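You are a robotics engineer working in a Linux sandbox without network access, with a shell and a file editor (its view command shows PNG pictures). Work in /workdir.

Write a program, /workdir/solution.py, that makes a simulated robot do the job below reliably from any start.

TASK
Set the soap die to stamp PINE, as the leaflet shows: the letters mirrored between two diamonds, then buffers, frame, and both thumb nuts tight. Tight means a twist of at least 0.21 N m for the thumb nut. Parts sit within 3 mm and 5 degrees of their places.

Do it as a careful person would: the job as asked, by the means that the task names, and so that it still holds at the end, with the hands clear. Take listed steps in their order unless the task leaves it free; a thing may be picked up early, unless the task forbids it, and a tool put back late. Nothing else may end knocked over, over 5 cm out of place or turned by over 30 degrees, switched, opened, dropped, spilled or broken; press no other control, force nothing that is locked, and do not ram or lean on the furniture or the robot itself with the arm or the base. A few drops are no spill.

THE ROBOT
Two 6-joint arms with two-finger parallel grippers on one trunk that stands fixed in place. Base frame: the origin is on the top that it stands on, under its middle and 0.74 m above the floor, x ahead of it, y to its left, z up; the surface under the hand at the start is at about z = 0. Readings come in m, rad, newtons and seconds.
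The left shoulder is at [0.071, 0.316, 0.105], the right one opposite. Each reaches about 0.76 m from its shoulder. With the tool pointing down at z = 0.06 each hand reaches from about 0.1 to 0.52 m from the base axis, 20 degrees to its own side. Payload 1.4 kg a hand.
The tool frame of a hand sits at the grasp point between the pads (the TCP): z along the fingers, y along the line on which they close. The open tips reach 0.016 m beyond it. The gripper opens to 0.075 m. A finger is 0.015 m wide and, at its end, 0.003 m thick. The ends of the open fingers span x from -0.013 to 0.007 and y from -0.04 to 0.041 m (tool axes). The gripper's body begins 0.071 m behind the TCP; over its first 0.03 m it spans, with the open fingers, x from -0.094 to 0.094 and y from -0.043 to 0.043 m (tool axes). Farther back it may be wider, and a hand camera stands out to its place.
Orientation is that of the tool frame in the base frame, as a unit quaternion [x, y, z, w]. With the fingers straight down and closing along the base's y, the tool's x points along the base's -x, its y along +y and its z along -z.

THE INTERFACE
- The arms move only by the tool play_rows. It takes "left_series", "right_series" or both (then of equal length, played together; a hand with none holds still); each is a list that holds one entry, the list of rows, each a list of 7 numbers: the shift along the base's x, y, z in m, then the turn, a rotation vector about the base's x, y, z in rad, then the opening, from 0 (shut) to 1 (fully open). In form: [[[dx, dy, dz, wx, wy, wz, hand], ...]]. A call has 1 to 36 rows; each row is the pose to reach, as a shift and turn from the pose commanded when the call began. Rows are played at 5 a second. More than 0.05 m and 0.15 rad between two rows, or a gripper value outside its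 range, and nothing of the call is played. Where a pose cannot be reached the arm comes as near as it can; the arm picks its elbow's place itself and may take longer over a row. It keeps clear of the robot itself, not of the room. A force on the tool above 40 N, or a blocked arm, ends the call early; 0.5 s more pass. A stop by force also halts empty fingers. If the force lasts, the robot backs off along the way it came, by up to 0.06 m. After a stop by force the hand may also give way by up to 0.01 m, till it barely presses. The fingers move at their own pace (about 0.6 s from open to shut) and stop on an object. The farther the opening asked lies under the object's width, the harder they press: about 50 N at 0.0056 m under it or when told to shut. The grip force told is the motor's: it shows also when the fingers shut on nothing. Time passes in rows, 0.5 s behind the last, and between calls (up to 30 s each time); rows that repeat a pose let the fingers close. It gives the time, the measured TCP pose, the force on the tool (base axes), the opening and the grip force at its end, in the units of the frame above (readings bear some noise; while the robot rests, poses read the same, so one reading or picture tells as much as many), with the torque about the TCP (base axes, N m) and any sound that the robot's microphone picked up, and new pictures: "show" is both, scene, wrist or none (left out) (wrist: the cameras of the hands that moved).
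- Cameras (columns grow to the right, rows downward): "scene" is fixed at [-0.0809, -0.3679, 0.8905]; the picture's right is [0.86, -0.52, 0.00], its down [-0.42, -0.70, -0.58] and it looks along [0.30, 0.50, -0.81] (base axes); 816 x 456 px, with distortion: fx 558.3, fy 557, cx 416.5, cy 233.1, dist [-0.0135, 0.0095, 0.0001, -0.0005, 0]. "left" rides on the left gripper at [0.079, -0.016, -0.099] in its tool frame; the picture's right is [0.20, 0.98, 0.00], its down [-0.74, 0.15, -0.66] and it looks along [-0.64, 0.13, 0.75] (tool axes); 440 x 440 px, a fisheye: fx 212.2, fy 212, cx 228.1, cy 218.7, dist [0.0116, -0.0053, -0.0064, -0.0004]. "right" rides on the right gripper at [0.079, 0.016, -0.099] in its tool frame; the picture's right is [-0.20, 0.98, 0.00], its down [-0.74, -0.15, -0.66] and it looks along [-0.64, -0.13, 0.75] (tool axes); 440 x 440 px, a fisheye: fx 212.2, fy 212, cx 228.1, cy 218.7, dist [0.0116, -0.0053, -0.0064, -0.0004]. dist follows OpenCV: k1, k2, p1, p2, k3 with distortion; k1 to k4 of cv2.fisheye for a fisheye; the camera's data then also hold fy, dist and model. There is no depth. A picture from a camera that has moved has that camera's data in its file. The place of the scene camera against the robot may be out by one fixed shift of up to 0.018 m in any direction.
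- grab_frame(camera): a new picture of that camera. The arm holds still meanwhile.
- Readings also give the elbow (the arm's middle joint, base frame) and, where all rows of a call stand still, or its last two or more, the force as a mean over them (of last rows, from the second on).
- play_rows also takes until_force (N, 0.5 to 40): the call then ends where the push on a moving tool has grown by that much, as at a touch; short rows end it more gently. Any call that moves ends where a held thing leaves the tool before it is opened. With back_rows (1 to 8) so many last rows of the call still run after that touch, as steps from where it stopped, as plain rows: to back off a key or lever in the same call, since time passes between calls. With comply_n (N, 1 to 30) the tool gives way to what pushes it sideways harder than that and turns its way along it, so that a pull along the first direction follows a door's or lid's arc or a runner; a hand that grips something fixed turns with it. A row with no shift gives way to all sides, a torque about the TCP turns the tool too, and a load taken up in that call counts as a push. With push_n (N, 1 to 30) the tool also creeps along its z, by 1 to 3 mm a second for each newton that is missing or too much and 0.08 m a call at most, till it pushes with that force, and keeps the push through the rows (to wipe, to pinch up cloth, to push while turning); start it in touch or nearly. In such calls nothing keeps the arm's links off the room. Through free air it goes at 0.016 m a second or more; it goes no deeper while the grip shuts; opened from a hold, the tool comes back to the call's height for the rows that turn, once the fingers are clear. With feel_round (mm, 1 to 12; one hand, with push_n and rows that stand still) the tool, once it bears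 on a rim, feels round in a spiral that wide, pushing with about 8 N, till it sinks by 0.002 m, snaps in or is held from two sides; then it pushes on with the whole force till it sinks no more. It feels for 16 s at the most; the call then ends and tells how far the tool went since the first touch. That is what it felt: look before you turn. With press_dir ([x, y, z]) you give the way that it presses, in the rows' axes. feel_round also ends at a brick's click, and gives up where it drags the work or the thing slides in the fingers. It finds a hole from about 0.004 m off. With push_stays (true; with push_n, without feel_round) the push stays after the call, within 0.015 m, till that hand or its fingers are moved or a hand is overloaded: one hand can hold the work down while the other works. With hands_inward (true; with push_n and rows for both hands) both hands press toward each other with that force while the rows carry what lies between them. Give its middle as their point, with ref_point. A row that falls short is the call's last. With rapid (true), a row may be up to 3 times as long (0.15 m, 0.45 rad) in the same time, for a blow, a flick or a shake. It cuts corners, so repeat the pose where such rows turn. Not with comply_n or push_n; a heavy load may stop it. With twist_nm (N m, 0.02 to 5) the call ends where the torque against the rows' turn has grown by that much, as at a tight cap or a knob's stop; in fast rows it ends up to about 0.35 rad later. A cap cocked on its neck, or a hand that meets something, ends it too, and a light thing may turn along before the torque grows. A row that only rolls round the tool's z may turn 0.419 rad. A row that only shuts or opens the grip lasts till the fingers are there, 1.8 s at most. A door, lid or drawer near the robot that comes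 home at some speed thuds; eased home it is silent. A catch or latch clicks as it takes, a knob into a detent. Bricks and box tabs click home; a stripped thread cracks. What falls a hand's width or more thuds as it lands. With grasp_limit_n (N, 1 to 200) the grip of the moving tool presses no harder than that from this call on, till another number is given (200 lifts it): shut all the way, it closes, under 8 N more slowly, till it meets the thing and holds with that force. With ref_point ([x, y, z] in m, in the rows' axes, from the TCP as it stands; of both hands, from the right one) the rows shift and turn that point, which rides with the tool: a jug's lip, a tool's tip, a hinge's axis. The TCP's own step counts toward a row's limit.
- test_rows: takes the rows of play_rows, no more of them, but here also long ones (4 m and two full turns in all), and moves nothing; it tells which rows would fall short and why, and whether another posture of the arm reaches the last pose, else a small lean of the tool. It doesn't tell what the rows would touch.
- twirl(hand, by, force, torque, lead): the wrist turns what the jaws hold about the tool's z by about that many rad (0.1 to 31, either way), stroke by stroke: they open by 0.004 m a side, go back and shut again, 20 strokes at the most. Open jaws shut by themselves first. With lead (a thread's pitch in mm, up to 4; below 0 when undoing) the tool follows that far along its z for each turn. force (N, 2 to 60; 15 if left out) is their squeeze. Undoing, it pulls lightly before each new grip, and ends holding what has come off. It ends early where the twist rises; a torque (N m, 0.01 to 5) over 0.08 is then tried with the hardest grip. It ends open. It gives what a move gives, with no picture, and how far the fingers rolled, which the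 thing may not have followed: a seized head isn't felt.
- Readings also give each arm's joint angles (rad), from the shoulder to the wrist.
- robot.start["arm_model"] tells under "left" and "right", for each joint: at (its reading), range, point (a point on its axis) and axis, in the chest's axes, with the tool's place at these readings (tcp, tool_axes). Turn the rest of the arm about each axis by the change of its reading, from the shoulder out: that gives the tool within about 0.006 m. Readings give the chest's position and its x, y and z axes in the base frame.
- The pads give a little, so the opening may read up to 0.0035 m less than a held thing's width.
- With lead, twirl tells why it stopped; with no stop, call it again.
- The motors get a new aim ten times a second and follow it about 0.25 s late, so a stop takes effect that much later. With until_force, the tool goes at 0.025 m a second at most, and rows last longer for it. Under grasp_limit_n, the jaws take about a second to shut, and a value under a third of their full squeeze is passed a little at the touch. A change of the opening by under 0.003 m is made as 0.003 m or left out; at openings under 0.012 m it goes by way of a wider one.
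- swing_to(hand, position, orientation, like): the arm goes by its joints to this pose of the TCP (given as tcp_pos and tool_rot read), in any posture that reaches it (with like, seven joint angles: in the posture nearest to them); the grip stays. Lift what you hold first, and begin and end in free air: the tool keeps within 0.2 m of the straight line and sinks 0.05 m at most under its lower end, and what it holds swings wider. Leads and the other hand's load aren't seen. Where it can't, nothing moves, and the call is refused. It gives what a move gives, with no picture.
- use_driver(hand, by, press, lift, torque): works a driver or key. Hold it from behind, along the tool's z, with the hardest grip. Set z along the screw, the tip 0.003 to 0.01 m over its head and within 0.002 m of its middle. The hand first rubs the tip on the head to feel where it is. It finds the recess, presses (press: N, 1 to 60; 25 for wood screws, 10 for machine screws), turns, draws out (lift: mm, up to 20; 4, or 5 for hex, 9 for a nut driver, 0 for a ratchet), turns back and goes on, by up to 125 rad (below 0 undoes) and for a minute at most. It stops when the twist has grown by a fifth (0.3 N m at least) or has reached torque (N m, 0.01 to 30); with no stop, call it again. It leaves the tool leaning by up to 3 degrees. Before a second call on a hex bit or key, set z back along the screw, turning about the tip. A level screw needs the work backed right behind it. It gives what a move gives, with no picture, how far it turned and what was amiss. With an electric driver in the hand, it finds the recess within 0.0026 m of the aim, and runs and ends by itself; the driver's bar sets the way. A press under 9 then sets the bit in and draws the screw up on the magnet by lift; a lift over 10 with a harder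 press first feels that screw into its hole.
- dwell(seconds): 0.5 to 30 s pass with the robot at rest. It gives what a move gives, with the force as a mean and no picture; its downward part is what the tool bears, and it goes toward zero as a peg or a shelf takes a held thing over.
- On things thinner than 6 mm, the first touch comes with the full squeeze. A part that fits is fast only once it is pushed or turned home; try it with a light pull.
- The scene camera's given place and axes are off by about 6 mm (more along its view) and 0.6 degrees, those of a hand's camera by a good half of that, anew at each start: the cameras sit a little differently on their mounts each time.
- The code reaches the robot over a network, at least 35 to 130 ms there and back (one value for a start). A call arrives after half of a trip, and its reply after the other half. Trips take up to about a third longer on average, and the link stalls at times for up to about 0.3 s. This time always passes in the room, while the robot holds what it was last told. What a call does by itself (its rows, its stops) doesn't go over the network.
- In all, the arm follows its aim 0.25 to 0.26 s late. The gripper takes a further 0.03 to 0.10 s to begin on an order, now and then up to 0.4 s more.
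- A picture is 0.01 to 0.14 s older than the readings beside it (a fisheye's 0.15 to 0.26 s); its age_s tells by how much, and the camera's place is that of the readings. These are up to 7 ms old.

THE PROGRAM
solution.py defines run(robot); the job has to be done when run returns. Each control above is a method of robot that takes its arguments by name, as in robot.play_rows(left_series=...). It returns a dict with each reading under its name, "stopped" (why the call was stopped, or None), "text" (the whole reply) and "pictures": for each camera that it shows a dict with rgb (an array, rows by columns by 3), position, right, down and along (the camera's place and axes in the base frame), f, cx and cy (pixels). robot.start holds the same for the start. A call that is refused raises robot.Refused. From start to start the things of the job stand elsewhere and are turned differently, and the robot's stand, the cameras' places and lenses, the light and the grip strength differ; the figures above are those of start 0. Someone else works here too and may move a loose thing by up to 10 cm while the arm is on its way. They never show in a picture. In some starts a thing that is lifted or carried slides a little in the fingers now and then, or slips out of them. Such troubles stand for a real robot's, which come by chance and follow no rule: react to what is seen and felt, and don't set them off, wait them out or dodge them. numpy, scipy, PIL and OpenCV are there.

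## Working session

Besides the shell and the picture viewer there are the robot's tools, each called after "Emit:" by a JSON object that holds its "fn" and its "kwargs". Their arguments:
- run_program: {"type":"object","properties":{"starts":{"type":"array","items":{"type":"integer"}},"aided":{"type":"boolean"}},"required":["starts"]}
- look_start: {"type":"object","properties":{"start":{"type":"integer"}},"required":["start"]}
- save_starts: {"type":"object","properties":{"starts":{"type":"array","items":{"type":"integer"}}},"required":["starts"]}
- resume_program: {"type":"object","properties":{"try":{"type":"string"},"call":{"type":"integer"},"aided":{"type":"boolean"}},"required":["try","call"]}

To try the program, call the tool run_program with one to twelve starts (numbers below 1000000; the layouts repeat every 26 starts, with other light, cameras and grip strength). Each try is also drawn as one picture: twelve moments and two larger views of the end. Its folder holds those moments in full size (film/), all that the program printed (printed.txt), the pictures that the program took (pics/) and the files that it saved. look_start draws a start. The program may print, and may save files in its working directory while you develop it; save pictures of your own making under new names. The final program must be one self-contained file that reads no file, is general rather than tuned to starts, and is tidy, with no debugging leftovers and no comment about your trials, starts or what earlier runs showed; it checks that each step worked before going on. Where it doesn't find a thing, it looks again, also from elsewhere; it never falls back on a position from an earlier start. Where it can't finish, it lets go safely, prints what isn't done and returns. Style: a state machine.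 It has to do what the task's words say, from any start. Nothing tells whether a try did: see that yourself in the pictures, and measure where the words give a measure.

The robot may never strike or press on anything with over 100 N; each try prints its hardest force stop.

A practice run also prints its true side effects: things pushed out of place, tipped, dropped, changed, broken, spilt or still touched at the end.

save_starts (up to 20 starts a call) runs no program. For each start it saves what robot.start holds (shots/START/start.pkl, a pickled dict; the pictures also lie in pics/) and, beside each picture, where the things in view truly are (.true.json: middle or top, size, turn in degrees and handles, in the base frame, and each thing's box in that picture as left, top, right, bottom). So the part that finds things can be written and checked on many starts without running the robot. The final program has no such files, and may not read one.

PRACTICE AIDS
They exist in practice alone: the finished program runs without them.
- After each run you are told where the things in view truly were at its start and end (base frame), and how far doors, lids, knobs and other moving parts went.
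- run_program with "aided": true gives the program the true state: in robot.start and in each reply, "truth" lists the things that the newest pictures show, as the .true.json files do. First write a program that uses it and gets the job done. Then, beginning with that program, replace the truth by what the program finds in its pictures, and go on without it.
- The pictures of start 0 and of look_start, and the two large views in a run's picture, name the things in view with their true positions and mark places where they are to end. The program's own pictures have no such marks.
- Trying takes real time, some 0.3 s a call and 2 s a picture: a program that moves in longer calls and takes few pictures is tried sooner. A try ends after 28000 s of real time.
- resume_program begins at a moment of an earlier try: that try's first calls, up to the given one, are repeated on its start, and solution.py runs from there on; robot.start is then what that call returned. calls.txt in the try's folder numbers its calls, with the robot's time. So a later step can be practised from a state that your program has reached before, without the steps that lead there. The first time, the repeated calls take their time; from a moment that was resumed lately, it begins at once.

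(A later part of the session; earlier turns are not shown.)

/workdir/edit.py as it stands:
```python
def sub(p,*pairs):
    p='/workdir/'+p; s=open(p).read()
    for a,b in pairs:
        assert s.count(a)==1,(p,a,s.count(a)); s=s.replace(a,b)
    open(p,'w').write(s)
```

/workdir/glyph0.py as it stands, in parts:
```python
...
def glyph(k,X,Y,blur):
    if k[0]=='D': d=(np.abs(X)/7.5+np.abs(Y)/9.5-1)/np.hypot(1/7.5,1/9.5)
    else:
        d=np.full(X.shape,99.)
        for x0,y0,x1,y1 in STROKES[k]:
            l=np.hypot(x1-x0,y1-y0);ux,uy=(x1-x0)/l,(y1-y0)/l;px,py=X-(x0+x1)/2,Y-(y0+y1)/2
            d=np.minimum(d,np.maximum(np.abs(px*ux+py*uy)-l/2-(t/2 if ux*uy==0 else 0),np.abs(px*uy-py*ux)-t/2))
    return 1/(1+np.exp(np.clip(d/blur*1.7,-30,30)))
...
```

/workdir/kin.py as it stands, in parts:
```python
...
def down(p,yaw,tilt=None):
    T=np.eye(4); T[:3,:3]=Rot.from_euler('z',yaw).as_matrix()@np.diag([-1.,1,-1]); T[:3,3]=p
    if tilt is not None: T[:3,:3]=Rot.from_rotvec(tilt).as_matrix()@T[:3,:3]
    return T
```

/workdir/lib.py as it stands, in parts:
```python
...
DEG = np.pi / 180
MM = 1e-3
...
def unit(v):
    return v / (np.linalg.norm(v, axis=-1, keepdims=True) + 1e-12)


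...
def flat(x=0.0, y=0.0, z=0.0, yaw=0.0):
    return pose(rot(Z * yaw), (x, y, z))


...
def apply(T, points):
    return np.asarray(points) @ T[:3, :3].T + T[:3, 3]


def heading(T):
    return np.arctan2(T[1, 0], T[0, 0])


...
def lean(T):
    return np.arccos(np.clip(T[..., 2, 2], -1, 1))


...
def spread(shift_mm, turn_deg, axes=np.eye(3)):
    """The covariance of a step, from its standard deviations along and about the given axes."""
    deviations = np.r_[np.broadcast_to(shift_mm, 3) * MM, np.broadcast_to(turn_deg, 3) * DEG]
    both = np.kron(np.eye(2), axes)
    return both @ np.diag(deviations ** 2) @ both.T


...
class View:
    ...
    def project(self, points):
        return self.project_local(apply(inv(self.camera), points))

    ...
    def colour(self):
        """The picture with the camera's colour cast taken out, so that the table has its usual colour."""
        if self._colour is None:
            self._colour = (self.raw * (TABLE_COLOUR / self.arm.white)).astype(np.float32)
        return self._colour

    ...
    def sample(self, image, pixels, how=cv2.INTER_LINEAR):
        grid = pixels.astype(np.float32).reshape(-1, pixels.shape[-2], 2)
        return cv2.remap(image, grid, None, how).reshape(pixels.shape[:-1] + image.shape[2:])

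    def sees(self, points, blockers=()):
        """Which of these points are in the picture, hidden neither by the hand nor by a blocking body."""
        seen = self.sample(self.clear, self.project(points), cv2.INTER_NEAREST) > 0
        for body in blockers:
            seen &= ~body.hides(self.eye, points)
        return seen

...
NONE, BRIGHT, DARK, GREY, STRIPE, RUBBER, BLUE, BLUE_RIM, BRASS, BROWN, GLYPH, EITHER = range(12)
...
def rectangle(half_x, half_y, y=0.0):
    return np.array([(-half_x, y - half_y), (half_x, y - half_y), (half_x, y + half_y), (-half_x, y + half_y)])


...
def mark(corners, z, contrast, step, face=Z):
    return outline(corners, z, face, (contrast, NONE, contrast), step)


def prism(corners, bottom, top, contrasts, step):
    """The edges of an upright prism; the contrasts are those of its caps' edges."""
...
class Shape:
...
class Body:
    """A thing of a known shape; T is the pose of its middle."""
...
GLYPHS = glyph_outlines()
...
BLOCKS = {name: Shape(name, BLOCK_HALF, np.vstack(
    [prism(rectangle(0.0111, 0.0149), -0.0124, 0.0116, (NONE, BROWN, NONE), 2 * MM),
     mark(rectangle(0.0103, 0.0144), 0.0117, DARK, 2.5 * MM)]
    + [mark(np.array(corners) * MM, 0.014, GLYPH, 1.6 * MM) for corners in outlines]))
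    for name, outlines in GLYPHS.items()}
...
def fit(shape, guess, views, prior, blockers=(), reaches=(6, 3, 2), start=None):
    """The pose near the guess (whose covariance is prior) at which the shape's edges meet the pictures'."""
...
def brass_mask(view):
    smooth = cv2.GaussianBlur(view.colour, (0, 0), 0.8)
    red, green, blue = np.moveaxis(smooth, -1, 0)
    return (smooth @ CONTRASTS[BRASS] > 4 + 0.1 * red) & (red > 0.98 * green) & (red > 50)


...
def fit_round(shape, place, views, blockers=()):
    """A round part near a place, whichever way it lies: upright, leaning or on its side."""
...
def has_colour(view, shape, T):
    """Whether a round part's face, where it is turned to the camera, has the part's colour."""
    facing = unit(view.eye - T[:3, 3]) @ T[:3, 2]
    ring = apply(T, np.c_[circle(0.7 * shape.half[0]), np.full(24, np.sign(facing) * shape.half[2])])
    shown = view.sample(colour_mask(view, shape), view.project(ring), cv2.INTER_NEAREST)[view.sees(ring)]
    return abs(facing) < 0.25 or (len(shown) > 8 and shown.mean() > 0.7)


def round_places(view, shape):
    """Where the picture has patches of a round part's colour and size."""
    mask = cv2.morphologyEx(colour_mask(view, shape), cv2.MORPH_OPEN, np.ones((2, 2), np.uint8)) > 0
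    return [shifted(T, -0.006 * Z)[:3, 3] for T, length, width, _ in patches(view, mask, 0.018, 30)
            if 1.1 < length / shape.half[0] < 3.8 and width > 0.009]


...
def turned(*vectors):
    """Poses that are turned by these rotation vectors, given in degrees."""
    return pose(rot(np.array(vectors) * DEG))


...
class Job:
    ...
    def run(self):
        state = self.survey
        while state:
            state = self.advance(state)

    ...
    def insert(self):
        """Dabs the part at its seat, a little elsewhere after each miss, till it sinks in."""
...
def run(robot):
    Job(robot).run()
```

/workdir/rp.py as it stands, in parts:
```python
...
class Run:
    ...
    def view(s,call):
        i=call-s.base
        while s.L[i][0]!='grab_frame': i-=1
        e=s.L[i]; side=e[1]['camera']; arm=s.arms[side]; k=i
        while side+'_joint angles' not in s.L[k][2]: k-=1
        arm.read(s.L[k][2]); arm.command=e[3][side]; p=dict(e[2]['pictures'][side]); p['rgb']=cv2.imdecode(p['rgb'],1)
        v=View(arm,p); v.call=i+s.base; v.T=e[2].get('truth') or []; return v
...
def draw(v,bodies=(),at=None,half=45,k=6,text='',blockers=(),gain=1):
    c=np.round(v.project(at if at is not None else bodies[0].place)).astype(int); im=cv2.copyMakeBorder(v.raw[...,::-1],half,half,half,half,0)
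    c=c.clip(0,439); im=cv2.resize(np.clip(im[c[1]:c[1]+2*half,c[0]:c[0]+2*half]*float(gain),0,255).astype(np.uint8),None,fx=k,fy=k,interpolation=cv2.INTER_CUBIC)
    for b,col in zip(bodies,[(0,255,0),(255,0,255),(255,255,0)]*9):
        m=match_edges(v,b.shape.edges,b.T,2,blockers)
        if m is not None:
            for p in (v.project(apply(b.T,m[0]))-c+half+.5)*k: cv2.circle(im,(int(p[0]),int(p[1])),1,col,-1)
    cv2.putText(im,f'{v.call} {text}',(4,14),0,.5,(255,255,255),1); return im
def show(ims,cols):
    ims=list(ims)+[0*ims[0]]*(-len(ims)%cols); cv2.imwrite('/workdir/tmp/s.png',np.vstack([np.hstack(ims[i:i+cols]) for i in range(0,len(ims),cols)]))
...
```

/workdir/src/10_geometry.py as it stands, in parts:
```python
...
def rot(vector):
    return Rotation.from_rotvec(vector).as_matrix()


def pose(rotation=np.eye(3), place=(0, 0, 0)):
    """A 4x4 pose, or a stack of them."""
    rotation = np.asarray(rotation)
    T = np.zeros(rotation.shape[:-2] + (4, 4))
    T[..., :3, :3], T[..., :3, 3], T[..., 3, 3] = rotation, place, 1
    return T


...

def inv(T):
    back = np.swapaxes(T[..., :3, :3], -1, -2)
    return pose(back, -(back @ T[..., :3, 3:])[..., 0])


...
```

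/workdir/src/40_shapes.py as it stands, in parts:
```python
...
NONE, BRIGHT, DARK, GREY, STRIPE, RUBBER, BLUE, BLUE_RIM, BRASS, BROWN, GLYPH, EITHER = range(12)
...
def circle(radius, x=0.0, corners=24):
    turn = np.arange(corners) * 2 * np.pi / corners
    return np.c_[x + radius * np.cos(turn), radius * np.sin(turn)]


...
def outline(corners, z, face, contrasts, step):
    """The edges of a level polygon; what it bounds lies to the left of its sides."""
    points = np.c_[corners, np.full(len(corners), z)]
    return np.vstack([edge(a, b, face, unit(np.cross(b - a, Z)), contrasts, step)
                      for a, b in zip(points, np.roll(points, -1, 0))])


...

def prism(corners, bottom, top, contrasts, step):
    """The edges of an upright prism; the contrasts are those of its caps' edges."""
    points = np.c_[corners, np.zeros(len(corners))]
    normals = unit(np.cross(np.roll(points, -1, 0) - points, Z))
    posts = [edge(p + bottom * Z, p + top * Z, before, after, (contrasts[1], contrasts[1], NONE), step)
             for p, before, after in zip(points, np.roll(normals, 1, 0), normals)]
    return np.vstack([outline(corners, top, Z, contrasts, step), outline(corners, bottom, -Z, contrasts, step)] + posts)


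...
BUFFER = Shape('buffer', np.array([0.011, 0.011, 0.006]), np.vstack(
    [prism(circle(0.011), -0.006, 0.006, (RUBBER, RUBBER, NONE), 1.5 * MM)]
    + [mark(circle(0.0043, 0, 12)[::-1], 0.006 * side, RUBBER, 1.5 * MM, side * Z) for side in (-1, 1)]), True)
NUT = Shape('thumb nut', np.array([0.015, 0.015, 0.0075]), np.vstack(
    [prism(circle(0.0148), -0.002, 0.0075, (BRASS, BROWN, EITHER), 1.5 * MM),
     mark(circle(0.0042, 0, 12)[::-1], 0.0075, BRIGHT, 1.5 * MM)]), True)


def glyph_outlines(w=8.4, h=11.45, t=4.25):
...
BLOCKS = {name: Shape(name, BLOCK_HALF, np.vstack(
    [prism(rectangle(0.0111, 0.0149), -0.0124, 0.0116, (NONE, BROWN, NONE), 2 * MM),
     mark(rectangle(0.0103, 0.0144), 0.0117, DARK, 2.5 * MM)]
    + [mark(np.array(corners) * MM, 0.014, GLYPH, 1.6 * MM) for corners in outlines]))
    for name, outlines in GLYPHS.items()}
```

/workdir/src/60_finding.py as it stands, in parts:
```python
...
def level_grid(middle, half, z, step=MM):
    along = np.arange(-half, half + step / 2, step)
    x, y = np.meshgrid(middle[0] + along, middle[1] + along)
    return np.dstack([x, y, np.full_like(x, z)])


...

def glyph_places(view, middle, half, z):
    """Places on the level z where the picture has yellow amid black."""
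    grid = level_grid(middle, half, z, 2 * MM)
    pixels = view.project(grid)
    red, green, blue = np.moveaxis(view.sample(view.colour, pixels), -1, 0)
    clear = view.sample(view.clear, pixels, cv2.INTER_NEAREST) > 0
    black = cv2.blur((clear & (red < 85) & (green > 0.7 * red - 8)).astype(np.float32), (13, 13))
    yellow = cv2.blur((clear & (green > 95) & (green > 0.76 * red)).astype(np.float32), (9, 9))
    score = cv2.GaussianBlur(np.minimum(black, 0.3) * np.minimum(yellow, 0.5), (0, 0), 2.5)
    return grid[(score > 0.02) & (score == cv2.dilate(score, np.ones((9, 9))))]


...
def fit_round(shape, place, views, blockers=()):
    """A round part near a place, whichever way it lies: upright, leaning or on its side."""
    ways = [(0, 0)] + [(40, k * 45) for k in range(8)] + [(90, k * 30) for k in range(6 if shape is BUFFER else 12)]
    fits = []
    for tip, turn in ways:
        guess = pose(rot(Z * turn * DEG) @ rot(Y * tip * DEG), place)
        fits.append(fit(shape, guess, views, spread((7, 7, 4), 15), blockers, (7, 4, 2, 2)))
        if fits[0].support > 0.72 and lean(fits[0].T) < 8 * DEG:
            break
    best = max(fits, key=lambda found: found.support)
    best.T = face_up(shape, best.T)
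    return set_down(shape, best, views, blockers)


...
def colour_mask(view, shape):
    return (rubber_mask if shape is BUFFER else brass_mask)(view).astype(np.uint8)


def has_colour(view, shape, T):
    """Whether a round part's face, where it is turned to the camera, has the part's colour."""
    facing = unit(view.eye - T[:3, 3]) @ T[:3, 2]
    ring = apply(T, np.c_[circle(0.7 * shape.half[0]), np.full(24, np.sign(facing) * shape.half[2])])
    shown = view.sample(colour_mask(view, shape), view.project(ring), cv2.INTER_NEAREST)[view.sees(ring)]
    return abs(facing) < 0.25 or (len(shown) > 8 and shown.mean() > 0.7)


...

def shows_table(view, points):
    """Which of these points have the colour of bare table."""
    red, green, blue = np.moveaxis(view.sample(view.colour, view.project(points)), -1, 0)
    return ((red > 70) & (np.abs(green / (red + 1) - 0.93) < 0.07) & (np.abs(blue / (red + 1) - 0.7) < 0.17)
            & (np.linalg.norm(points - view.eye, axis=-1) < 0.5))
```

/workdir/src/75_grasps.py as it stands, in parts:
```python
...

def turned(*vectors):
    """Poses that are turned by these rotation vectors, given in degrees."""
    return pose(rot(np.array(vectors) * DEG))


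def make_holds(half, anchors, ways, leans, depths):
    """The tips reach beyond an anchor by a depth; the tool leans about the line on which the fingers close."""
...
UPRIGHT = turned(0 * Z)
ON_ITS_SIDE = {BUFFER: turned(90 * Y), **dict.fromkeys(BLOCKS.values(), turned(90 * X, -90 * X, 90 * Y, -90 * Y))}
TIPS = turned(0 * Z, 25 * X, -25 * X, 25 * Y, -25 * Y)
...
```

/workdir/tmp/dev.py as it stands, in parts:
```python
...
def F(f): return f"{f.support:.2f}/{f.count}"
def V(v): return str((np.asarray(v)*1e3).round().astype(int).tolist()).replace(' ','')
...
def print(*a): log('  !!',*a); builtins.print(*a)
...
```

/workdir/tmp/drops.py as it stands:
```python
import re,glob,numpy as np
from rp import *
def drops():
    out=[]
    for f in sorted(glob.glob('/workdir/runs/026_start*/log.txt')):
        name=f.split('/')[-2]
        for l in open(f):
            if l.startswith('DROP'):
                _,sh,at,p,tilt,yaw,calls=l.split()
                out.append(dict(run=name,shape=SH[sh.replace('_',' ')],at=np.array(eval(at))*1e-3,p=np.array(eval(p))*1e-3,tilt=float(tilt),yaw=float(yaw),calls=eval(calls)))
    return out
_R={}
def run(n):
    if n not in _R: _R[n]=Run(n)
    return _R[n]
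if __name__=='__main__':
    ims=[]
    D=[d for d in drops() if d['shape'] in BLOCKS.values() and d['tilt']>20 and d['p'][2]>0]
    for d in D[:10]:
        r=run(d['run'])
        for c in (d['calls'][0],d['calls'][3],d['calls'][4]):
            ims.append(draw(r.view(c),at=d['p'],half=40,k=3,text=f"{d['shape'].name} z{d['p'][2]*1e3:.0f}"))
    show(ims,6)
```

```bash
cd /workdir && cat > tmp/d4.py <<'EOF'
import sys,time; sys.path.insert(0,'/workdir/tmp')
from drops import *
import lib
CUBOIDS=[(turn,Shape('cuboid',half,prism(rectangle(*half[:2]),-half[2],half[2],(BRASS,BROWN,EITHER),2*MM)))
         for turn in turned(0*Z,90*X,90*Y) for half in [np.abs(turn[:3,:3]@(0.0111,0.0149,0.012))]]
PLATE=np.c_[np.mgrid[-.009:.009:7j,-.013:.013:9j].reshape(2,-1).T,np.full(63,.0125)]
def plate_shows(view,T,blockers):
    points=apply(T,PLATE); facing=unit(view.eye-points)@T[:3,2]
    black=view.sample(view.colour,view.project(points))[:,0]<75
    return np.mean((black-.12)*np.clip(facing-.1,0,.3)/.3*view.sees(points,blockers))
def brass_middle(views,place):
    grid=place*[1,1,0]+np.mgrid[-.02:.02:21j,-.02:.02:21j,.018:.056:20j].reshape(3,21,-1).transpose(1,2,0)
    solid=sum(v.sample(cv2.distanceTransform(brass_mask(v).astype(np.uint8),cv2.DIST_L2,5),v.project(grid)).clip(0,12) for v in views)
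    return grid.reshape(-1,3)[np.argmax(solid)]
def fit_fallen(shape,place,views,blockers=()):
    top=brass_middle(views,place)
    boxes=[(fit(box,flat(*top[:2],max(top[2]-box.half[2]/2,box.half[2]),yaw*DEG),views,spread((5,5,7),12),blockers,(8,5,3,2)),turn) for turn,box in CUBOIDS for yaw in range(0,180,30)]
    box,turn=max(boxes,key=lambda b:b[0].support)
    fits=[fit(shape,box.T@turn@a@b,views,spread(2,3),blockers,(4,2,2)) for a in turned(0*Y,90*Y,180*Y,270*Y) for b in turned(0*Z,180*Z)]
    pl=[sum(plate_shows(v,f.T,blockers) for v in views) for f in fits]
    k=np.argmax([f.support+p for f,p in zip(fits,pl)])
    return fits[k],box,pl[k],sorted([f.support+p for f,p in zip(fits,pl)])[::-1],top
for sh,(name,outlines) in zip(BLOCKS.values(),GLYPHS.items()):
    body=prism(rectangle(0.0111, 0.0149), -0.0124, 0.0116, (BROWN, BROWN, NONE), 2 * MM)
    body[(body[:,8]>.5),12]=NONE
    sh.edges=np.vstack([body,mark(rectangle(0.0103, 0.0144), 0.0117, DARK, 2.5 * MM)]+[mark(np.array(corners) * MM, 0.014, GLYPH, 1.6 * MM) for corners in outlines])
if __name__=='__main__':
  D=[d for d in drops() if d['shape'] in BLOCKS.values() and d['tilt']>10 and 0<d['p'][2]<.05]
  ims=[]
  for d in D:
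    r=run(d['run']); V=[r.view(c) for c in d['calls'][1:]]; t=time.time()
    f,box,pl,sc,top=fit_fallen(d['shape'],d['p']+[.005,-.004,0],V)
    print(d['run'][-2:],d['shape'].name[:3],int(d['p'][2]*1e3),d['tilt'],d['yaw'],'| err',(f.T[:3,3]-d['p'])*1e3,'lean %.0f yaw %.0f'%(lean(f.T)/DEG,heading(f.T)/DEG),F(f),'box',F(box),'plate %.2f'%pl,np.round(np.array(sc[:4])*100),'top',(top-d['p'])*1e3,'%.1fs'%(time.time()-t))
    ims+=[draw(v,[Body(d['shape'],f.T)],half=36,k=3) for v in V[2:]]
  show(ims[:48],8)
EOF
./py tmp/d4.py
```

```text
27 P 11 90.0 -24.0 | err [ 0.7 -1.3  1.7] lean 85 yaw 148 0.63/412 box 0.79/380 plate 0.37 [100.  90.  64.  64.] top [-3. -2.  7.] 0.5s
27 I 15 90.0 130.0 | err [0.6 2.3 1.8] lean 89 yaw -50 0.65/436 box 0.55/354 plate 0.67 [132. 132.  68.  68.] top [-1.  2.  7.] 0.5s
30 P 11 90.0 91.0 | err [ 1.6 -0.3 -1.1] lean 96 yaw -102 0.77/280 box 0.66/366 plate 0.00 [77. 77. 72. 72.] top [-1.  2.  7.] 0.5s
30 N 11 90.0 93.0 | err [ 1.5  1.7 -1.6] lean 174 yaw 83 0.64/280 box 0.69/369 plate 0.00 [64. 64. 53. 53.] top [-3.  0. 13.] 0.5s
35 P 11 90.0 88.0 | err [-0.3 -1.6  0.7] lean 93 yaw -141 0.64/346 box 0.66/355 plate 0.00 [64. 63. 59. 59.] top [-3. -2.  7.] 0.5s
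35 N 11 90.0 111.0 | err [-0.9 -0.9  2.4] lean 174 yaw 110 0.67/280 box 0.63/380 plate 0.00 [67. 67. 62. 62.] top [-5.  0. 11.] 0.5s
35 E 11 90.0 -164.0 | err [-0.5  0.6  0.8] lean 93 yaw 19 0.83/280 box 0.75/380 plate 0.00 [83. 83. 79. 79.] top [-3.  0.  9.] 0.5s
35 dia 11 90.0 17.0 | err [ 0.4 -0.1  1.7] lean 91 yaw -86 0.69/440 box 0.73/380 plate 0.54 [123. 123.  82.  82.] top [-1.  0.  7.] 0.5s
35 dia 31 90.0 3.0 | err [ 0.1 -1.6  1.3] lean 93 yaw -124 0.70/360 box 0.64/380 plate 0.51 [120. 120.  58.  58.] top [-3. -4.  9.] 0.5s
44 P 15 90.0 132.0 | err [ 0.  -0.3  2. ] lean 91 yaw 131 0.69/412 box 0.73/364 plate 0.36 [105. 102.  66.  66.] top [-1. -4.  5.] 0.5s
44 I 11 90.0 -154.0 | err [-0.5  0.5  1. ] lean 93 yaw -177 0.77/280 box 0.77/344 plate 0.00 [77. 77. 70. 70.] top [-1.  0.  7.] 0.5s
44 dia 31 90.0 38.0 | err [ 0.6 -0.4  0.3] lean 90 yaw 35 0.67/360 box 0.63/369 plate 0.30 [96. 96. 61. 61.] top [-1.  0.  7.] 0.5s
44 L 23 13.0 22.0 | err [-0.8 -1.4  7.5] lean 14 yaw -140 0.23/494 box 0.27/366 plate 0.68 [91. 87. 65. 58.] top [ 5. -4. 15.] 0.5s
44 T 20 90.0 106.0 | err [-2.5  0.5  4. ] lean 90 yaw 18 0.44/392 box 0.71/364 plate 1.22 [165. 165.  63.  63.] top [-5.  0. 18.] 0.5s
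50 P 11 90.0 -20.0 | err [ 1.4 -0.8  2.6] lean 94 yaw -17 0.73/402 box 0.67/369 plate 0.27 [100.  93.  67.  67.] top [ 1. -2.  7.] 0.5s
50 I 15 155.0 153.0 | err [0.5 1.2 2. ] lean 157 yaw 154 0.80/280 box 0.70/356 plate 0.00 [80. 80. 59. 59.] top [-3.  2.  9.] 0.5s
50 N 15 90.0 158.0 | err [1.6 0.7 0.8] lean 94 yaw -23 0.78/280 box 0.71/364 plate 0.00 [78. 78. 66. 66.] top [1. 2. 7.] 0.5s
50 E 15 90.0 -33.0 | err [-0.2 -2.3 -2. ] lean 89 yaw -33 0.61/442 box 0.68/364 plate 0.76 [136. 124.  62.  62.] top [-1. -2. 15.] 0.5s
50 dia 31 91.0 104.0 | err [ 1.6 -0.8  0.8] lean 93 yaw -91 0.63/362 box 0.68/369 plate 0.47 [110. 110.  62.  62.] top [ 3.  0. 11.] 0.5s
50 dia 15 90.0 -145.0 | err [ 0.9 -0.1  0.7] lean 92 yaw 35 0.71/320 box 0.68/343 plate 0.00 [71. 71. 51. 51.] top [-1.  0.  3.] 0.5s
50 T 20 90.0 100.0 | err [0.3 1.  0.3] lean 93 yaw 98 0.58/280 box 0.69/364 plate 0.00 [58. 58. 47. 45.] top [-3.  0. 16.] 0.5s
50 H 20 90.0 -110.0 | err [ 1.8  0.5 -0.1] lean 91 yaw -109 0.62/414 box 0.61/343 plate 0.85 [147. 147.  40.  40.] top [ 3.  0. 14.] 0.5s
```

View /workdir/tmp/s.png

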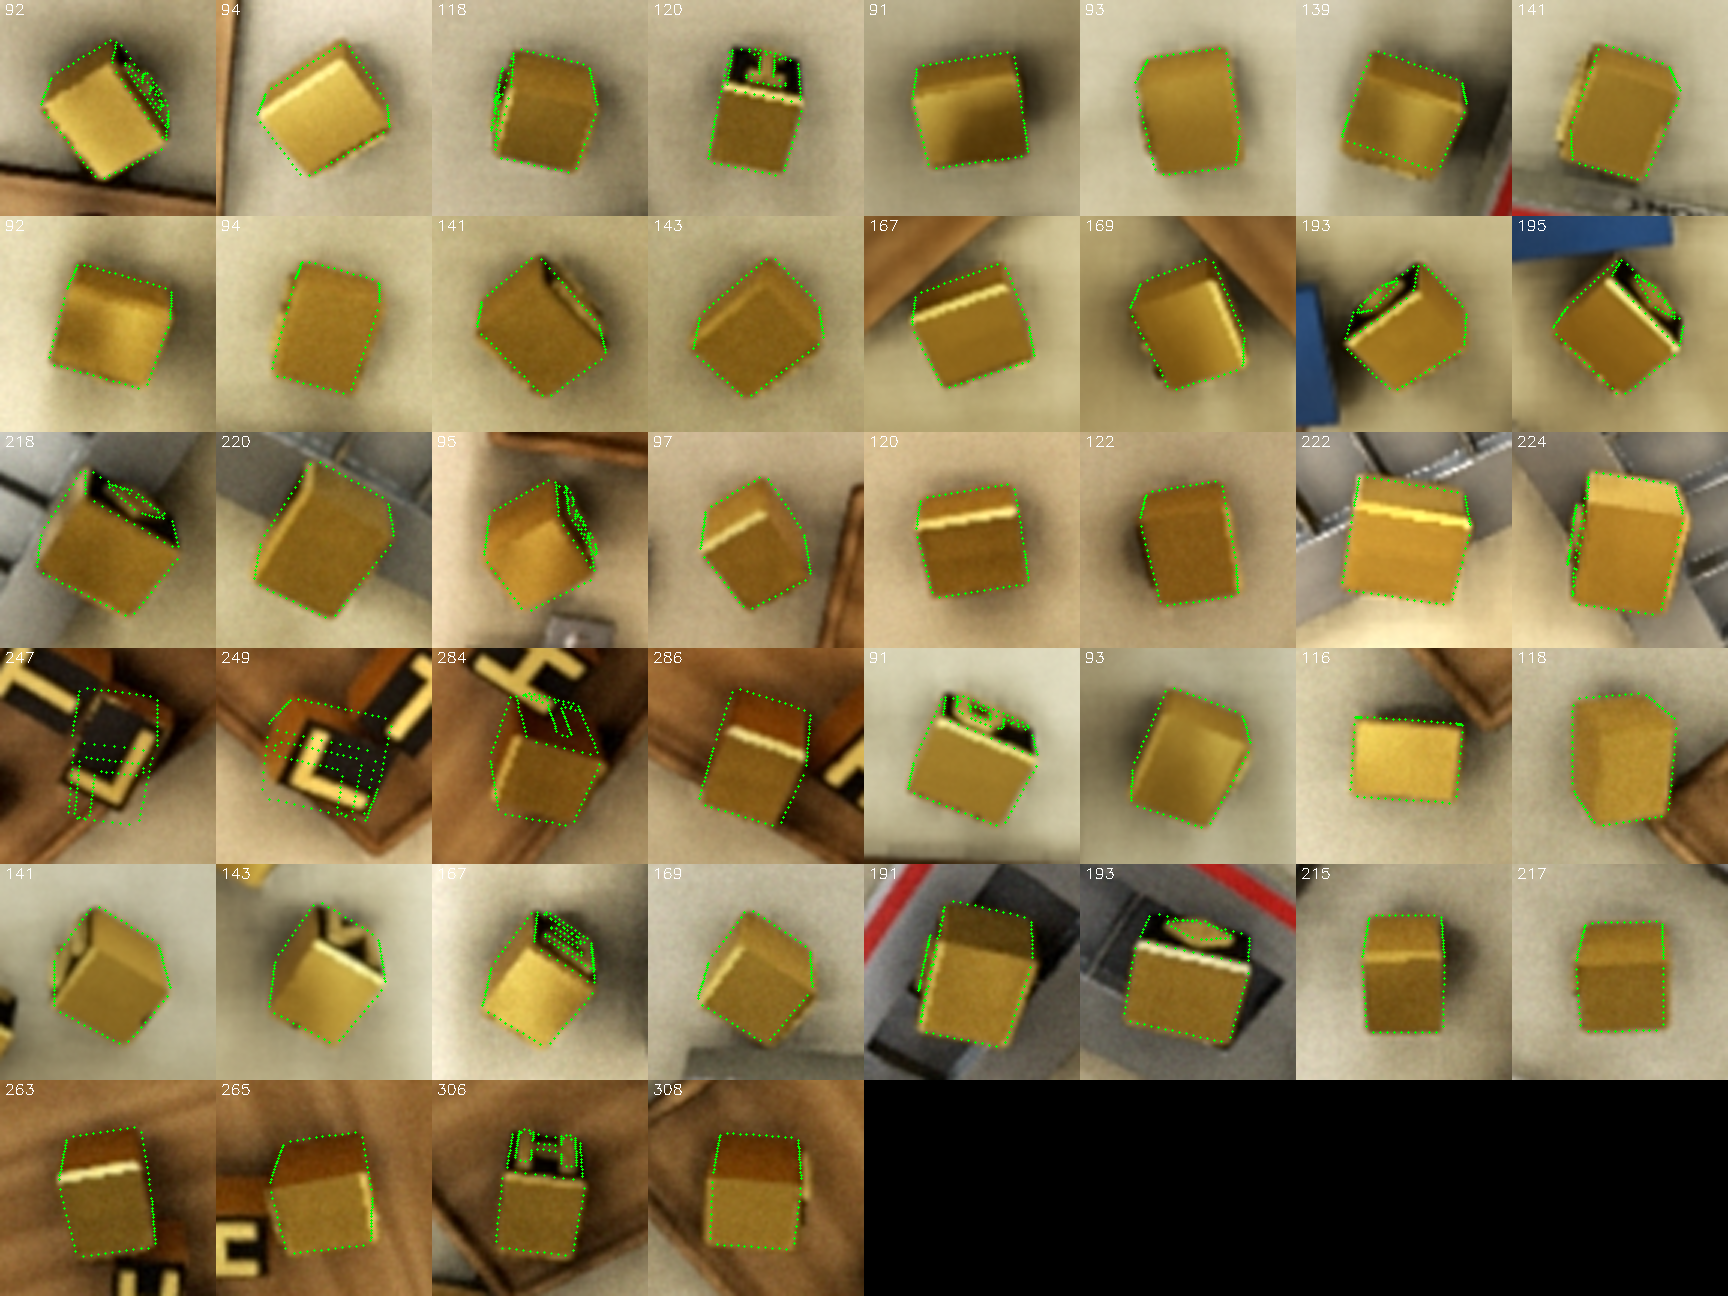

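```bash
cd /workdir && cat > tmp/d5.py <<'EOF'
import sys,time; sys.path.insert(0,'/workdir/tmp')
from drops import *
D=[d for d in drops() if d['shape'].round and 0<d['p'][2]<.05 and (d['tilt']>5 or d['run'][-2:]=='35')]
ims=[]
for d in D:
    r=run(d['run']); V=[r.view(c) for c in d['calls'][3:]]; sh=d['shape']
    places=[p for v in V for p in round_places(v,sh)]; place=min(places,key=lambda p:np.linalg.norm(p-d['p']))
    f=fit_round(sh,place,V)
    s=[]
    for c in d['calls'][:3]:
        v=r.view(c); P=round_places(v,sh)
        if P:
            g=fit_round(sh,min(P,key=lambda p:np.linalg.norm(p-d['p'])),[v]); s.append(F(g)+('c' if has_colour(v,sh,g.T) else '-'))
    print(d['run'][-2:],sh.name[:3],int(d['p'][2]*1e3),d['tilt'],'| err',(f.T[:3,3]-d['p'])*1e3,'lean %.0f'%(lean(f.T)/DEG),F(f),[has_colour(v,sh,f.T) for v in V],s)
    ims+=[x for v in V for x in (draw(v,at=d['p'],half=30,k=4),draw(v,[Body(sh,f.T)],at=d['p'],half=30,k=4))]
show(ims,4)
EOF
./py tmp/d5.py
```

```text
35 thu 16 0.0 | err [ 36.6 -39.8  -0.4] lean 0 0.63/173 [np.True_, np.True_] ['0.88/52c', '0.75/92c', '0.84/90c']
35 thu 17 9.0 | err [23.4 51.5  0.6] lean 109 0.42/171 [np.True_, np.True_] ['0.59/94c', '0.60/92c']
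44 buf 6 180.0 | err [1.3 0.1 0.1] lean 0 0.86/100 [np.True_, np.True_] ['0.89/50c', '0.90/50c', '0.90/50c']
44 thu 16 137.0 | err [ 4.2 -0.8 -2.8] lean 43 0.64/182 [np.True_, np.True_] ['0.76/92c', '0.79/92c', '0.76/92c']
50 buf 10 90.0 | err [ 1.  -0.6  1.4] lean 90 0.78/100 [np.False_, np.False_] ['0.84/50c', '0.79/50-', '0.76/50c']
50 thu 15 90.0 | err [-0.  -0.6  0.7] lean 89 0.66/174 [np.True_, np.True_] ['0.71/82c', '0.57/94c', '0.64/82c']
50 thu 8 180.0 | err [-0.4  0.5 -4.9] lean 27 0.57/178 [np.True_, np.True_] ['0.75/80-', '0.66/92c', '0.69/82-']
```

View /workdir/tmp/s.png

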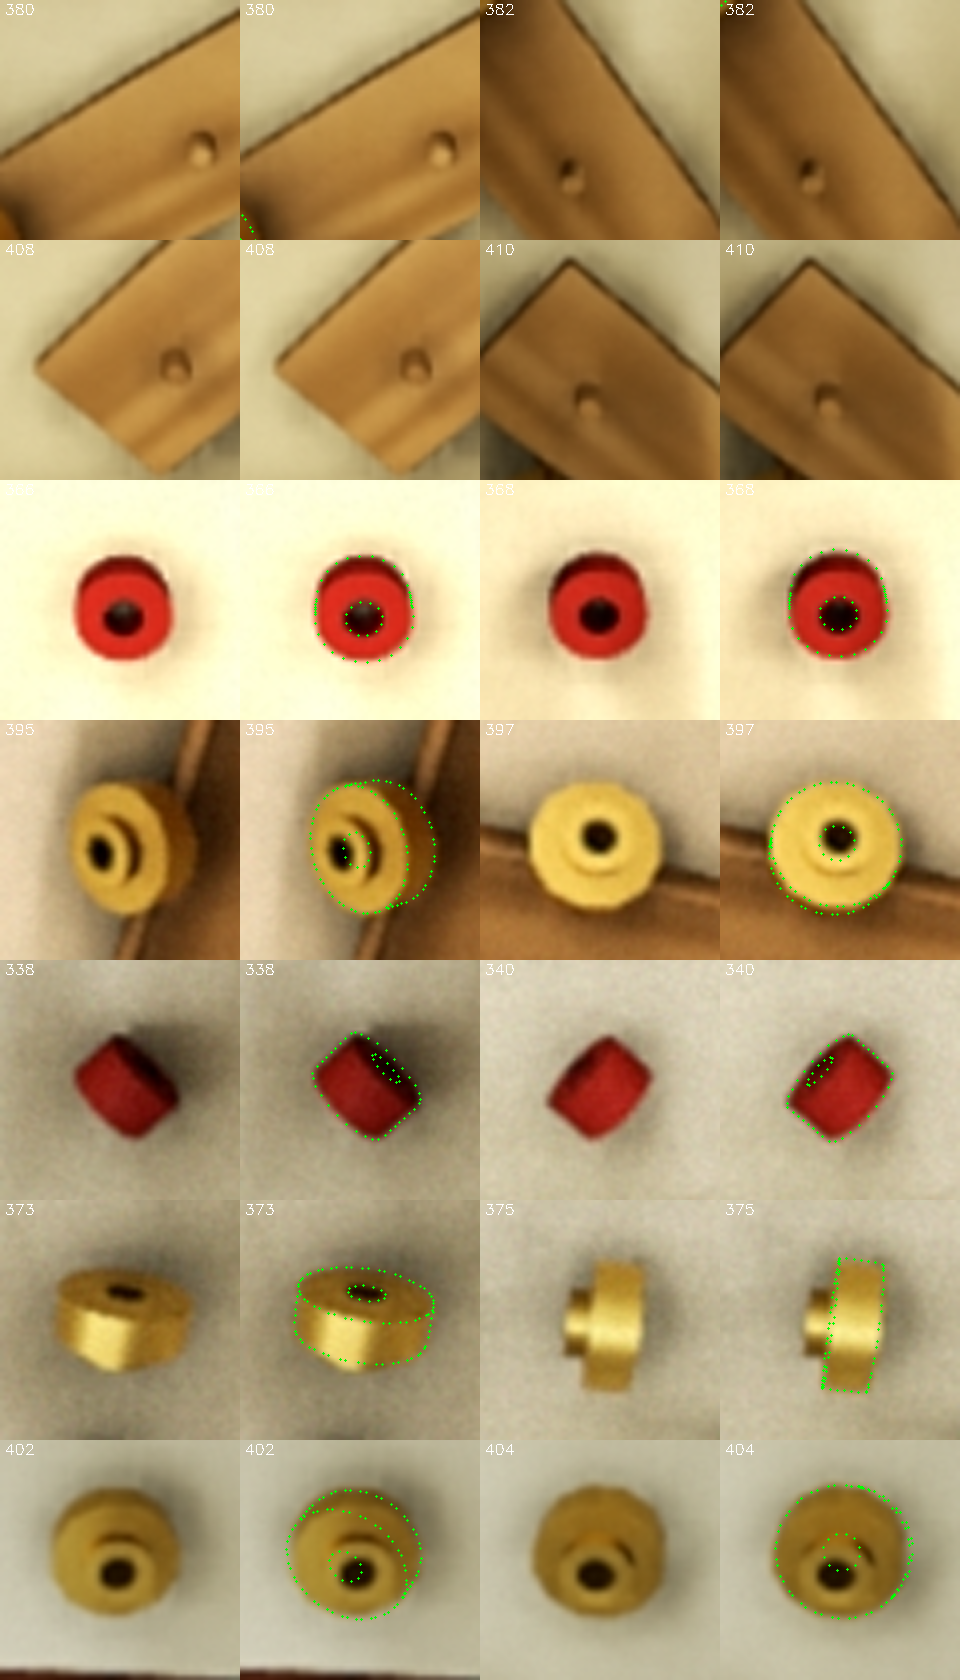

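```bash
cd /workdir && cp -r src tmp/src_ctx8_start && cat > tmp/ed1.py <<'EOF'
from edit import sub
sub('src/40_shapes.py',
("""    [prism(circle(0.0148), -0.002, 0.0075, (BRASS, BROWN, EITHER), 1.5 * MM),
     mark(circle(0.0042, 0, 12)[::-1], 0.0075, BRIGHT, 1.5 * MM)]), True)
""","""    [prism(circle(0.0148), -0.002, 0.0075, (BRASS, BROWN, EITHER), 1.5 * MM),
     outline(circle(0.0078), -0.0075, -Z, (NONE, NONE, BRIGHT), 1.5 * MM)]
    + [mark(circle(0.0042, 0, 12)[::-1], 0.0075 * side, BRIGHT, 1.5 * MM, side * Z) for side in (-1, 1)]), True)
"""),
("""def prism(corners, bottom, top, contrasts, step):
    \"\"\"The edges of an upright prism; the contrasts are those of its caps' edges.\"\"\"""","""def prism(corners, bottom, top, contrasts, step, top_contrasts=None):
    \"\"\"The edges of an upright prism; the contrasts are those of its caps' edges.\"\"\""""),
("""    return np.vstack([outline(corners, top, Z, contrasts, step), outline(corners, bottom, -Z, contrasts, step)] + posts)
""","""    caps = [outline(corners, top, Z, top_contrasts or contrasts, step), outline(corners, bottom, -Z, contrasts, step)]
    return np.vstack(caps + posts)
"""),
("""    [prism(rectangle(0.0111, 0.0149), -0.0124, 0.0116, (NONE, BROWN, NONE), 2 * MM),
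""","""    [prism(rectangle(0.0111, 0.0149), -0.0124, 0.0116, (BROWN, BROWN, NONE), 2 * MM, (NONE, BROWN, NONE)),
"""),
("""    for name, outlines in GLYPHS.items()}
""","""    for name, outlines in GLYPHS.items()}
PLATE = np.c_[np.mgrid[-0.009:0.009:7j, -0.013:0.013:9j].reshape(2, -1).T, np.full(63, 0.012)]
# A block's bare body with each kind of face up, and how the block is turned in it.
CUBOIDS = [(Shape('cuboid', half, prism(rectangle(*half[:2]), -half[2], half[2], (BRASS, BROWN, EITHER), 2 * MM)), turn)
           for turn in turned(0 * Z, 90 * X, 90 * Y) for half in [np.abs(apply(turn, (0.0111, 0.0149, 0.012)))]]
"""))
sub('src/75_grasps.py',
('''def turned(*vectors):
    """Poses that are turned by these rotation vectors, given in degrees."""
    return pose(rot(np.array(vectors) * DEG))


''',''),
("ON_ITS_SIDE = {BUFFER: turned(90 * Y), **dict.fromkeys(BLOCKS.values(), turned(90 * X, -90 * X, 90 * Y, -90 * Y))}",
 "ON_ITS_SIDE = {**dict.fromkeys((BUFFER, NUT), turned(90 * Y)),\n               **dict.fromkeys(BLOCKS.values(), turned(90 * X, -90 * X, 90 * Y, -90 * Y))}"))
sub('src/10_geometry.py',
('''def inv(T):''','''def turned(*vectors):
    """Poses that are turned by these rotation vectors, given in degrees."""
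    return pose(rot(np.array(vectors) * DEG))


def inv(T):'''))
sub('src/60_finding.py',
('''def glyph_places(view, middle, half, z):''','''def is_black(colours):
    return (colours[..., 0] < 85) & (colours[..., 1] > 0.7 * colours[..., 0] - 8)


def glyph_places(view, middle, half, z):'''),
('''    red, green, blue = np.moveaxis(view.sample(view.colour, pixels), -1, 0)
    clear = view.sample(view.clear, pixels, cv2.INTER_NEAREST) > 0
    black = cv2.blur((clear & (red < 85) & (green > 0.7 * red - 8)).astype(np.float32), (13, 13))
''','''    colours, clear = view.sample(view.colour, pixels), view.sample(view.clear, pixels, cv2.INTER_NEAREST) > 0
    red, green, _ = np.moveaxis(colours, -1, 0)
    black = cv2.blur((clear & is_black(colours)).astype(np.float32), (13, 13))
'''),
('''    """A round part near a place, whichever way it lies: upright, leaning or on its side."""
    ways = [(0, 0)] + [(40, k * 45) for k in range(8)] + [(90, k * 30) for k in range(6 if shape is BUFFER else 12)]
''','''    """A round part near a place, whichever way it lies: upright, leaning, on its side or upside down."""
    ways = [(0, 0)] + [(40, k * 45) for k in range(8)] + [(90, k * 30) for k in range(6)]
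    if shape is NUT:
        ways += [(180 - tip, turn + 180) for tip, turn in ways]
'''),
('''    """Whether a round part's face, where it is turned to the camera, has the part's colour."""
    facing = unit(view.eye - T[:3, 3]) @ T[:3, 2]
    ring = apply(T, np.c_[circle(0.7 * shape.half[0]), np.full(24, np.sign(facing) * shape.half[2])])
    shown = view.sample(colour_mask(view, shape), view.project(ring), cv2.INTER_NEAREST)[view.sees(ring)]
    return abs(facing) < 0.25 or (len(shown) > 8 and shown.mean() > 0.7)
''','''    """Whether a round part has its colour on the face or the side that it turns to the camera."""
    facing = np.round(unit(view.eye - T[:3, 3]) @ T[:3, 2])
    ring = apply(T, np.c_[circle(0.7 * shape.half[0]), np.full(24, facing * shape.half[2])])
    shown = view.sample(colour_mask(view, shape), view.project(ring), cv2.INTER_NEAREST)[view.sees(ring)]
    return len(shown) > 8 and shown.mean() > (0.7 if facing else 0.5)
'''),
('''def shows_table(view, points):''','''def bare_places(view, middle, half):
    """Where a square round a place has solid patches of brass, as a block shows that has fallen over."""
    grid = level_grid(middle, half, 0.028, 2 * MM)
    brass = view.sample(colour_mask(view, NUT) & view.clear, view.project(grid), cv2.INTER_NEAREST)
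    depth = cv2.GaussianBlur(cv2.distanceTransform(np.pad(brass, 1), cv2.DIST_L2, 5)[1:-1, 1:-1], (0, 0), 1)
    return grid[(depth > 3.4) & (depth == cv2.dilate(depth, np.ones((9, 9))))]


def plate_evidence(view, T, blockers):
    """How strongly a view speaks for, or against, a block's black plate being where this pose has it."""
    points = apply(T, PLATE)
    weight = np.clip(unit(view.eye - points) @ T[:3, 2] - 0.1, 0, 0.3) * view.sees(points, blockers)
    return 10 * np.mean(weight * (is_black(view.sample(view.colour, view.project(points))) - 0.08))


def fit_fallen(shape, place, views, blockers=()):
    """A block near a place, whichever way it lies: first its bare body, then the side that has the glyph."""
    grid = np.array([level_grid(place, 0.02, z, 2 * MM) for z in np.arange(0.018, 0.057, 0.002)])
    depths = [view.sample(cv2.distanceTransform(colour_mask(view, NUT), cv2.DIST_L2, 5), view.project(grid))
              for view in views]
    x, y, z = grid.reshape(-1, 3)[np.argmax(np.minimum(depths, 12).sum(0))]
    bodies = [(fit(cuboid, flat(x, y, max(z - cuboid.half[2] / 2, cuboid.half[2]), yaw), views,
                   spread((5, 5, 7), 12), blockers, (8, 5, 3, 2)), turn)
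              for cuboid, turn in CUBOIDS for yaw in np.arange(6) * 30 * DEG]
    body, turn = max(bodies, key=lambda pair: pair[0].support)
    fits = [fit(shape, body.T @ turn @ side @ way, views, spread(2, 3), blockers, (4, 2, 2))
            for side in turned(*np.outer((0, 90, 180, 270), Y)) for way in turned(0 * Z, 180 * Z)]
    return max(fits, key=lambda found: found.support + sum(plate_evidence(view, found.T, blockers) for view in views))


def shows_table(view, points):'''))
EOF
./py tmp/ed1.py && python3 build.py && cat > tmp/d6.py <<'EOF'
import sys,time; sys.path.insert(0,'/workdir/tmp')
from drops import *
for d in drops():
    if not 0<d['p'][2]<.05 or d['tilt']<20: continue
    r=run(d['run']); V=[r.view(c) for c in d['calls'][1:]]; sh=d['shape']
    f=fit_fallen(sh if not sh.round else BLOCKS['P'],d['p']+[.005,-.004,0],V) if sh is not BUFFER else None
    rs=sh if sh.round else NUT
    places=[p for v in V[2:] for p in round_places(v,rs)]; place=min(places,key=lambda p:np.linalg.norm(p-d['p']),default=d['p'])
    g=fit_round(rs,place,V[2:])
    one=[]
    for v in V[:2]:
        P=[p for p in round_places(v,rs) if np.linalg.norm(p-d['p'])<.03]
        if P: h=fit_round(rs,P[0],[v]); one.append(F(h)+('c' if has_colour(v,rs,h.T) else '-')+'%.0f'%(lean(h.T)/DEG))
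    print(d['run'][-2:],sh.name[:3],int(d['p'][2]*1e3),d['tilt'],d['yaw'],'| block',*( ((f.T[:3,3]-d['p'])*1e3,'lean %.0f yaw %.0f'%(lean(f.T)/DEG,heading(f.T)/DEG),F(f),'%.2f'%sum(plate_evidence(v,f.T,()) for v in V)) if f else ''),'| round',(g.T[:3,3]-d['p'])*1e3,'lean %.0f'%(lean(g.T)/DEG),F(g),[int(has_colour(v,rs,g.T)) for v in V[2:]],*one)
EOF
./py tmp/d6.py
```

```text
27 P 11 90.0 -24.0 | block [ 0.7 -1.3  1.7] lean 85 yaw 148 0.63/412 1.77 | round [ 0.8 -2.9  3.4] lean 28 0.36/170 [1, 1] 0.57/92c99 0.57/94c112
27 I 15 90.0 130.0 | block [0.6 2.3 1.8] lean 89 yaw 130 0.65/436 2.38 | round [4.7 1.7 2.7] lean 40 0.36/182 [1, 1] 0.50/92c80 0.40/94c96
30 P 11 90.0 91.0 | block [ 1.6 -0.3 -1. ] lean 96 yaw -103 0.77/280 0.00 | round [1.5 3.3 7. ] lean 106 0.31/195 [1, 1] 0.39/92c0 0.48/92c85
30 N 11 90.0 93.0 | block [ 1.5  1.8 -1.4] lean 175 yaw -97 0.65/280 0.00 | round [ 1.8 -1.1  6.8] lean 152 0.29/192 [1, 1] 0.62/94c104 0.57/92c95
35 P 11 90.0 88.0 | block [-0.3 -1.6  0.7] lean 93 yaw -141 0.64/346 0.00 | round [ 1.3 -3.   3.3] lean 33 0.33/180 [1, 1] 0.47/94c104 0.46/92c91
35 N 11 90.0 111.0 | block [-1.3 -0.2  3.5] lean 94 yaw -42 0.61/440 0.10 | round [0.7 1.7 6.4] lean 41 0.28/180 [1, 1] 0.47/94c98 0.41/94c106
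35 E 11 90.0 -164.0 | block [-0.6  0.6  0.8] lean 93 yaw -160 0.83/280 0.00 | round [-5.4 -0.9  8.7] lean 105 0.34/174 [1, 1] 0.60/92c106 0.57/92c96
35 dia 11 90.0 17.0 | block [ 0.4 -0.1  1.6] lean 91 yaw -85 0.69/440 2.22 | round [-1.7 -1.2  5.4] lean 109 0.55/186 [1, 1] 0.60/94c97 0.59/94c98
35 dia 31 90.0 3.0 | block [ 0.1 -1.6  1.3] lean 92 yaw 55 0.70/360 1.95 | round [ 11.6  -1.5 -26.2] lean 92 0.35/198 [1, 1] 0.53/92c102 0.51/92c96
44 P 15 90.0 132.0 | block [ 0.  -0.3  2. ] lean 91 yaw 131 0.69/412 1.27 | round [-0.4 -2.1  3.8] lean 35 0.38/178 [1, 1] 0.57/92c106 0.50/90c33
44 I 11 90.0 -154.0 | block [-0.5  0.5  1. ] lean 93 yaw -177 0.77/280 0.00 | round [-3.7 -1.2  6.9] lean 105 0.31/195 [1, 1] 0.59/94c105 0.54/94c88
44 dia 31 90.0 38.0 | block [ 0.6 -0.4  0.3] lean 90 yaw -145 0.67/360 0.94 | round [  7.3   4.5 -32.1] lean 89 0.32/197 [1, 1] 0.35/92c42 0.57/92c106
44 T 20 90.0 106.0 | block [-0.9  1.   2.3] lean 96 yaw -75 0.63/280 0.00 | round [ 9.7  8.4 -8.3] lean 44 0.34/182 [0, 1] 0.53/92-43 0.45/92c43
44 buf 6 180.0 135.0 | block | round [1.3 0.1 0.1] lean 0 0.86/100 [1, 1] 0.90/50c3 0.90/50c4
44 thu 16 137.0 -113.0 | block [ 4.  -2.1 -4.1] lean 83 yaw 100 0.39/346 -0.05 | round [ 0.8 -1.2  0.8] lean 136 0.76/205 [1, 1] 0.90/106-137 0.86/104c137
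50 P 11 90.0 -20.0 | block [ 1.4 -0.7  2.5] lean 94 yaw 166 0.67/402 1.04 | round [-0.2 -3.4  0. ] lean 81 0.31/184 [1, 1] 0.58/94c104 0.42/92c29
50 I 15 155.0 153.0 | block [0.7 1.4 1.9] lean 157 yaw -26 0.80/280 0.00 | round [-0.5  0.5 -1.1] lean 161 0.34/205 [1, 1] 0.47/58c103 0.35/94c41
50 N 15 90.0 158.0 | block [1.4 0.1 1.1] lean 89 yaw 159 0.60/600 0.56 | round [0.7 0.5 1.4] lean 106 0.37/148 [1, 1] 0.40/90c17 0.51/94c99
50 E 15 90.0 -33.0 | block [-0.2 -2.3 -2. ] lean 89 yaw -33 0.61/442 2.58 | round [0.4 0.2 0.5] lean 0 0.32/182 [1, 1] 0.53/94c40 0.51/90c35
50 dia 31 91.0 104.0 | block [ 1.6 -0.8  0.8] lean 93 yaw 89 0.63/362 1.70 | round [  7.4   5.9 -15.4] lean 30 0.28/172 [1, 1] 0.61/94c113 0.39/92c30
50 dia 15 90.0 -145.0 | block [ 0.9 -0.1  0.7] lean 92 yaw 35 0.71/320 0.00 | round [-2.4 -2.3  1.7] lean 89 0.37/150 [1, 1] 0.42/92c45 0.45/88c28
50 T 20 90.0 100.0 | block [0.3 1.  0.3] lean 93 yaw -82 0.58/280 0.00 | round [12.  -0.1 -9.5] lean 142 0.34/204 [1, 0] 0.51/90c34 0.42/92c53
50 H 20 90.0 -110.0 | block [ 1.8  0.5 -0.1] lean 91 yaw 71 0.62/414 3.14 | round [ 7.4  0.3 -7.2] lean 91 0.35/160 [1, 1] 0.51/92c113 0.41/92c14
50 buf 10 90.0 -46.0 | block | round [ 1.  -0.6  1.4] lean 90 0.78/100 [1, 1] 0.79/50c90 0.76/50c88
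50 thu 15 90.0 162.0 | block [ 2.4 -0.4 -7.6] lean 90 yaw 104 0.22/346 -0.00 | round [-0.  -0.6  0.8] lean 89 0.65/198 [1, 1] 0.57/94c59 0.64/92c89
50 thu 8 180.0 78.0 | block [-0.7 -0.4 -7.3] lean 108 yaw 28 0.40/412 -0.01 | round [-0.9 -0.7 -1.8] lean 177 0.64/205 [1, 1] 0.82/103c180 0.83/103c179
```

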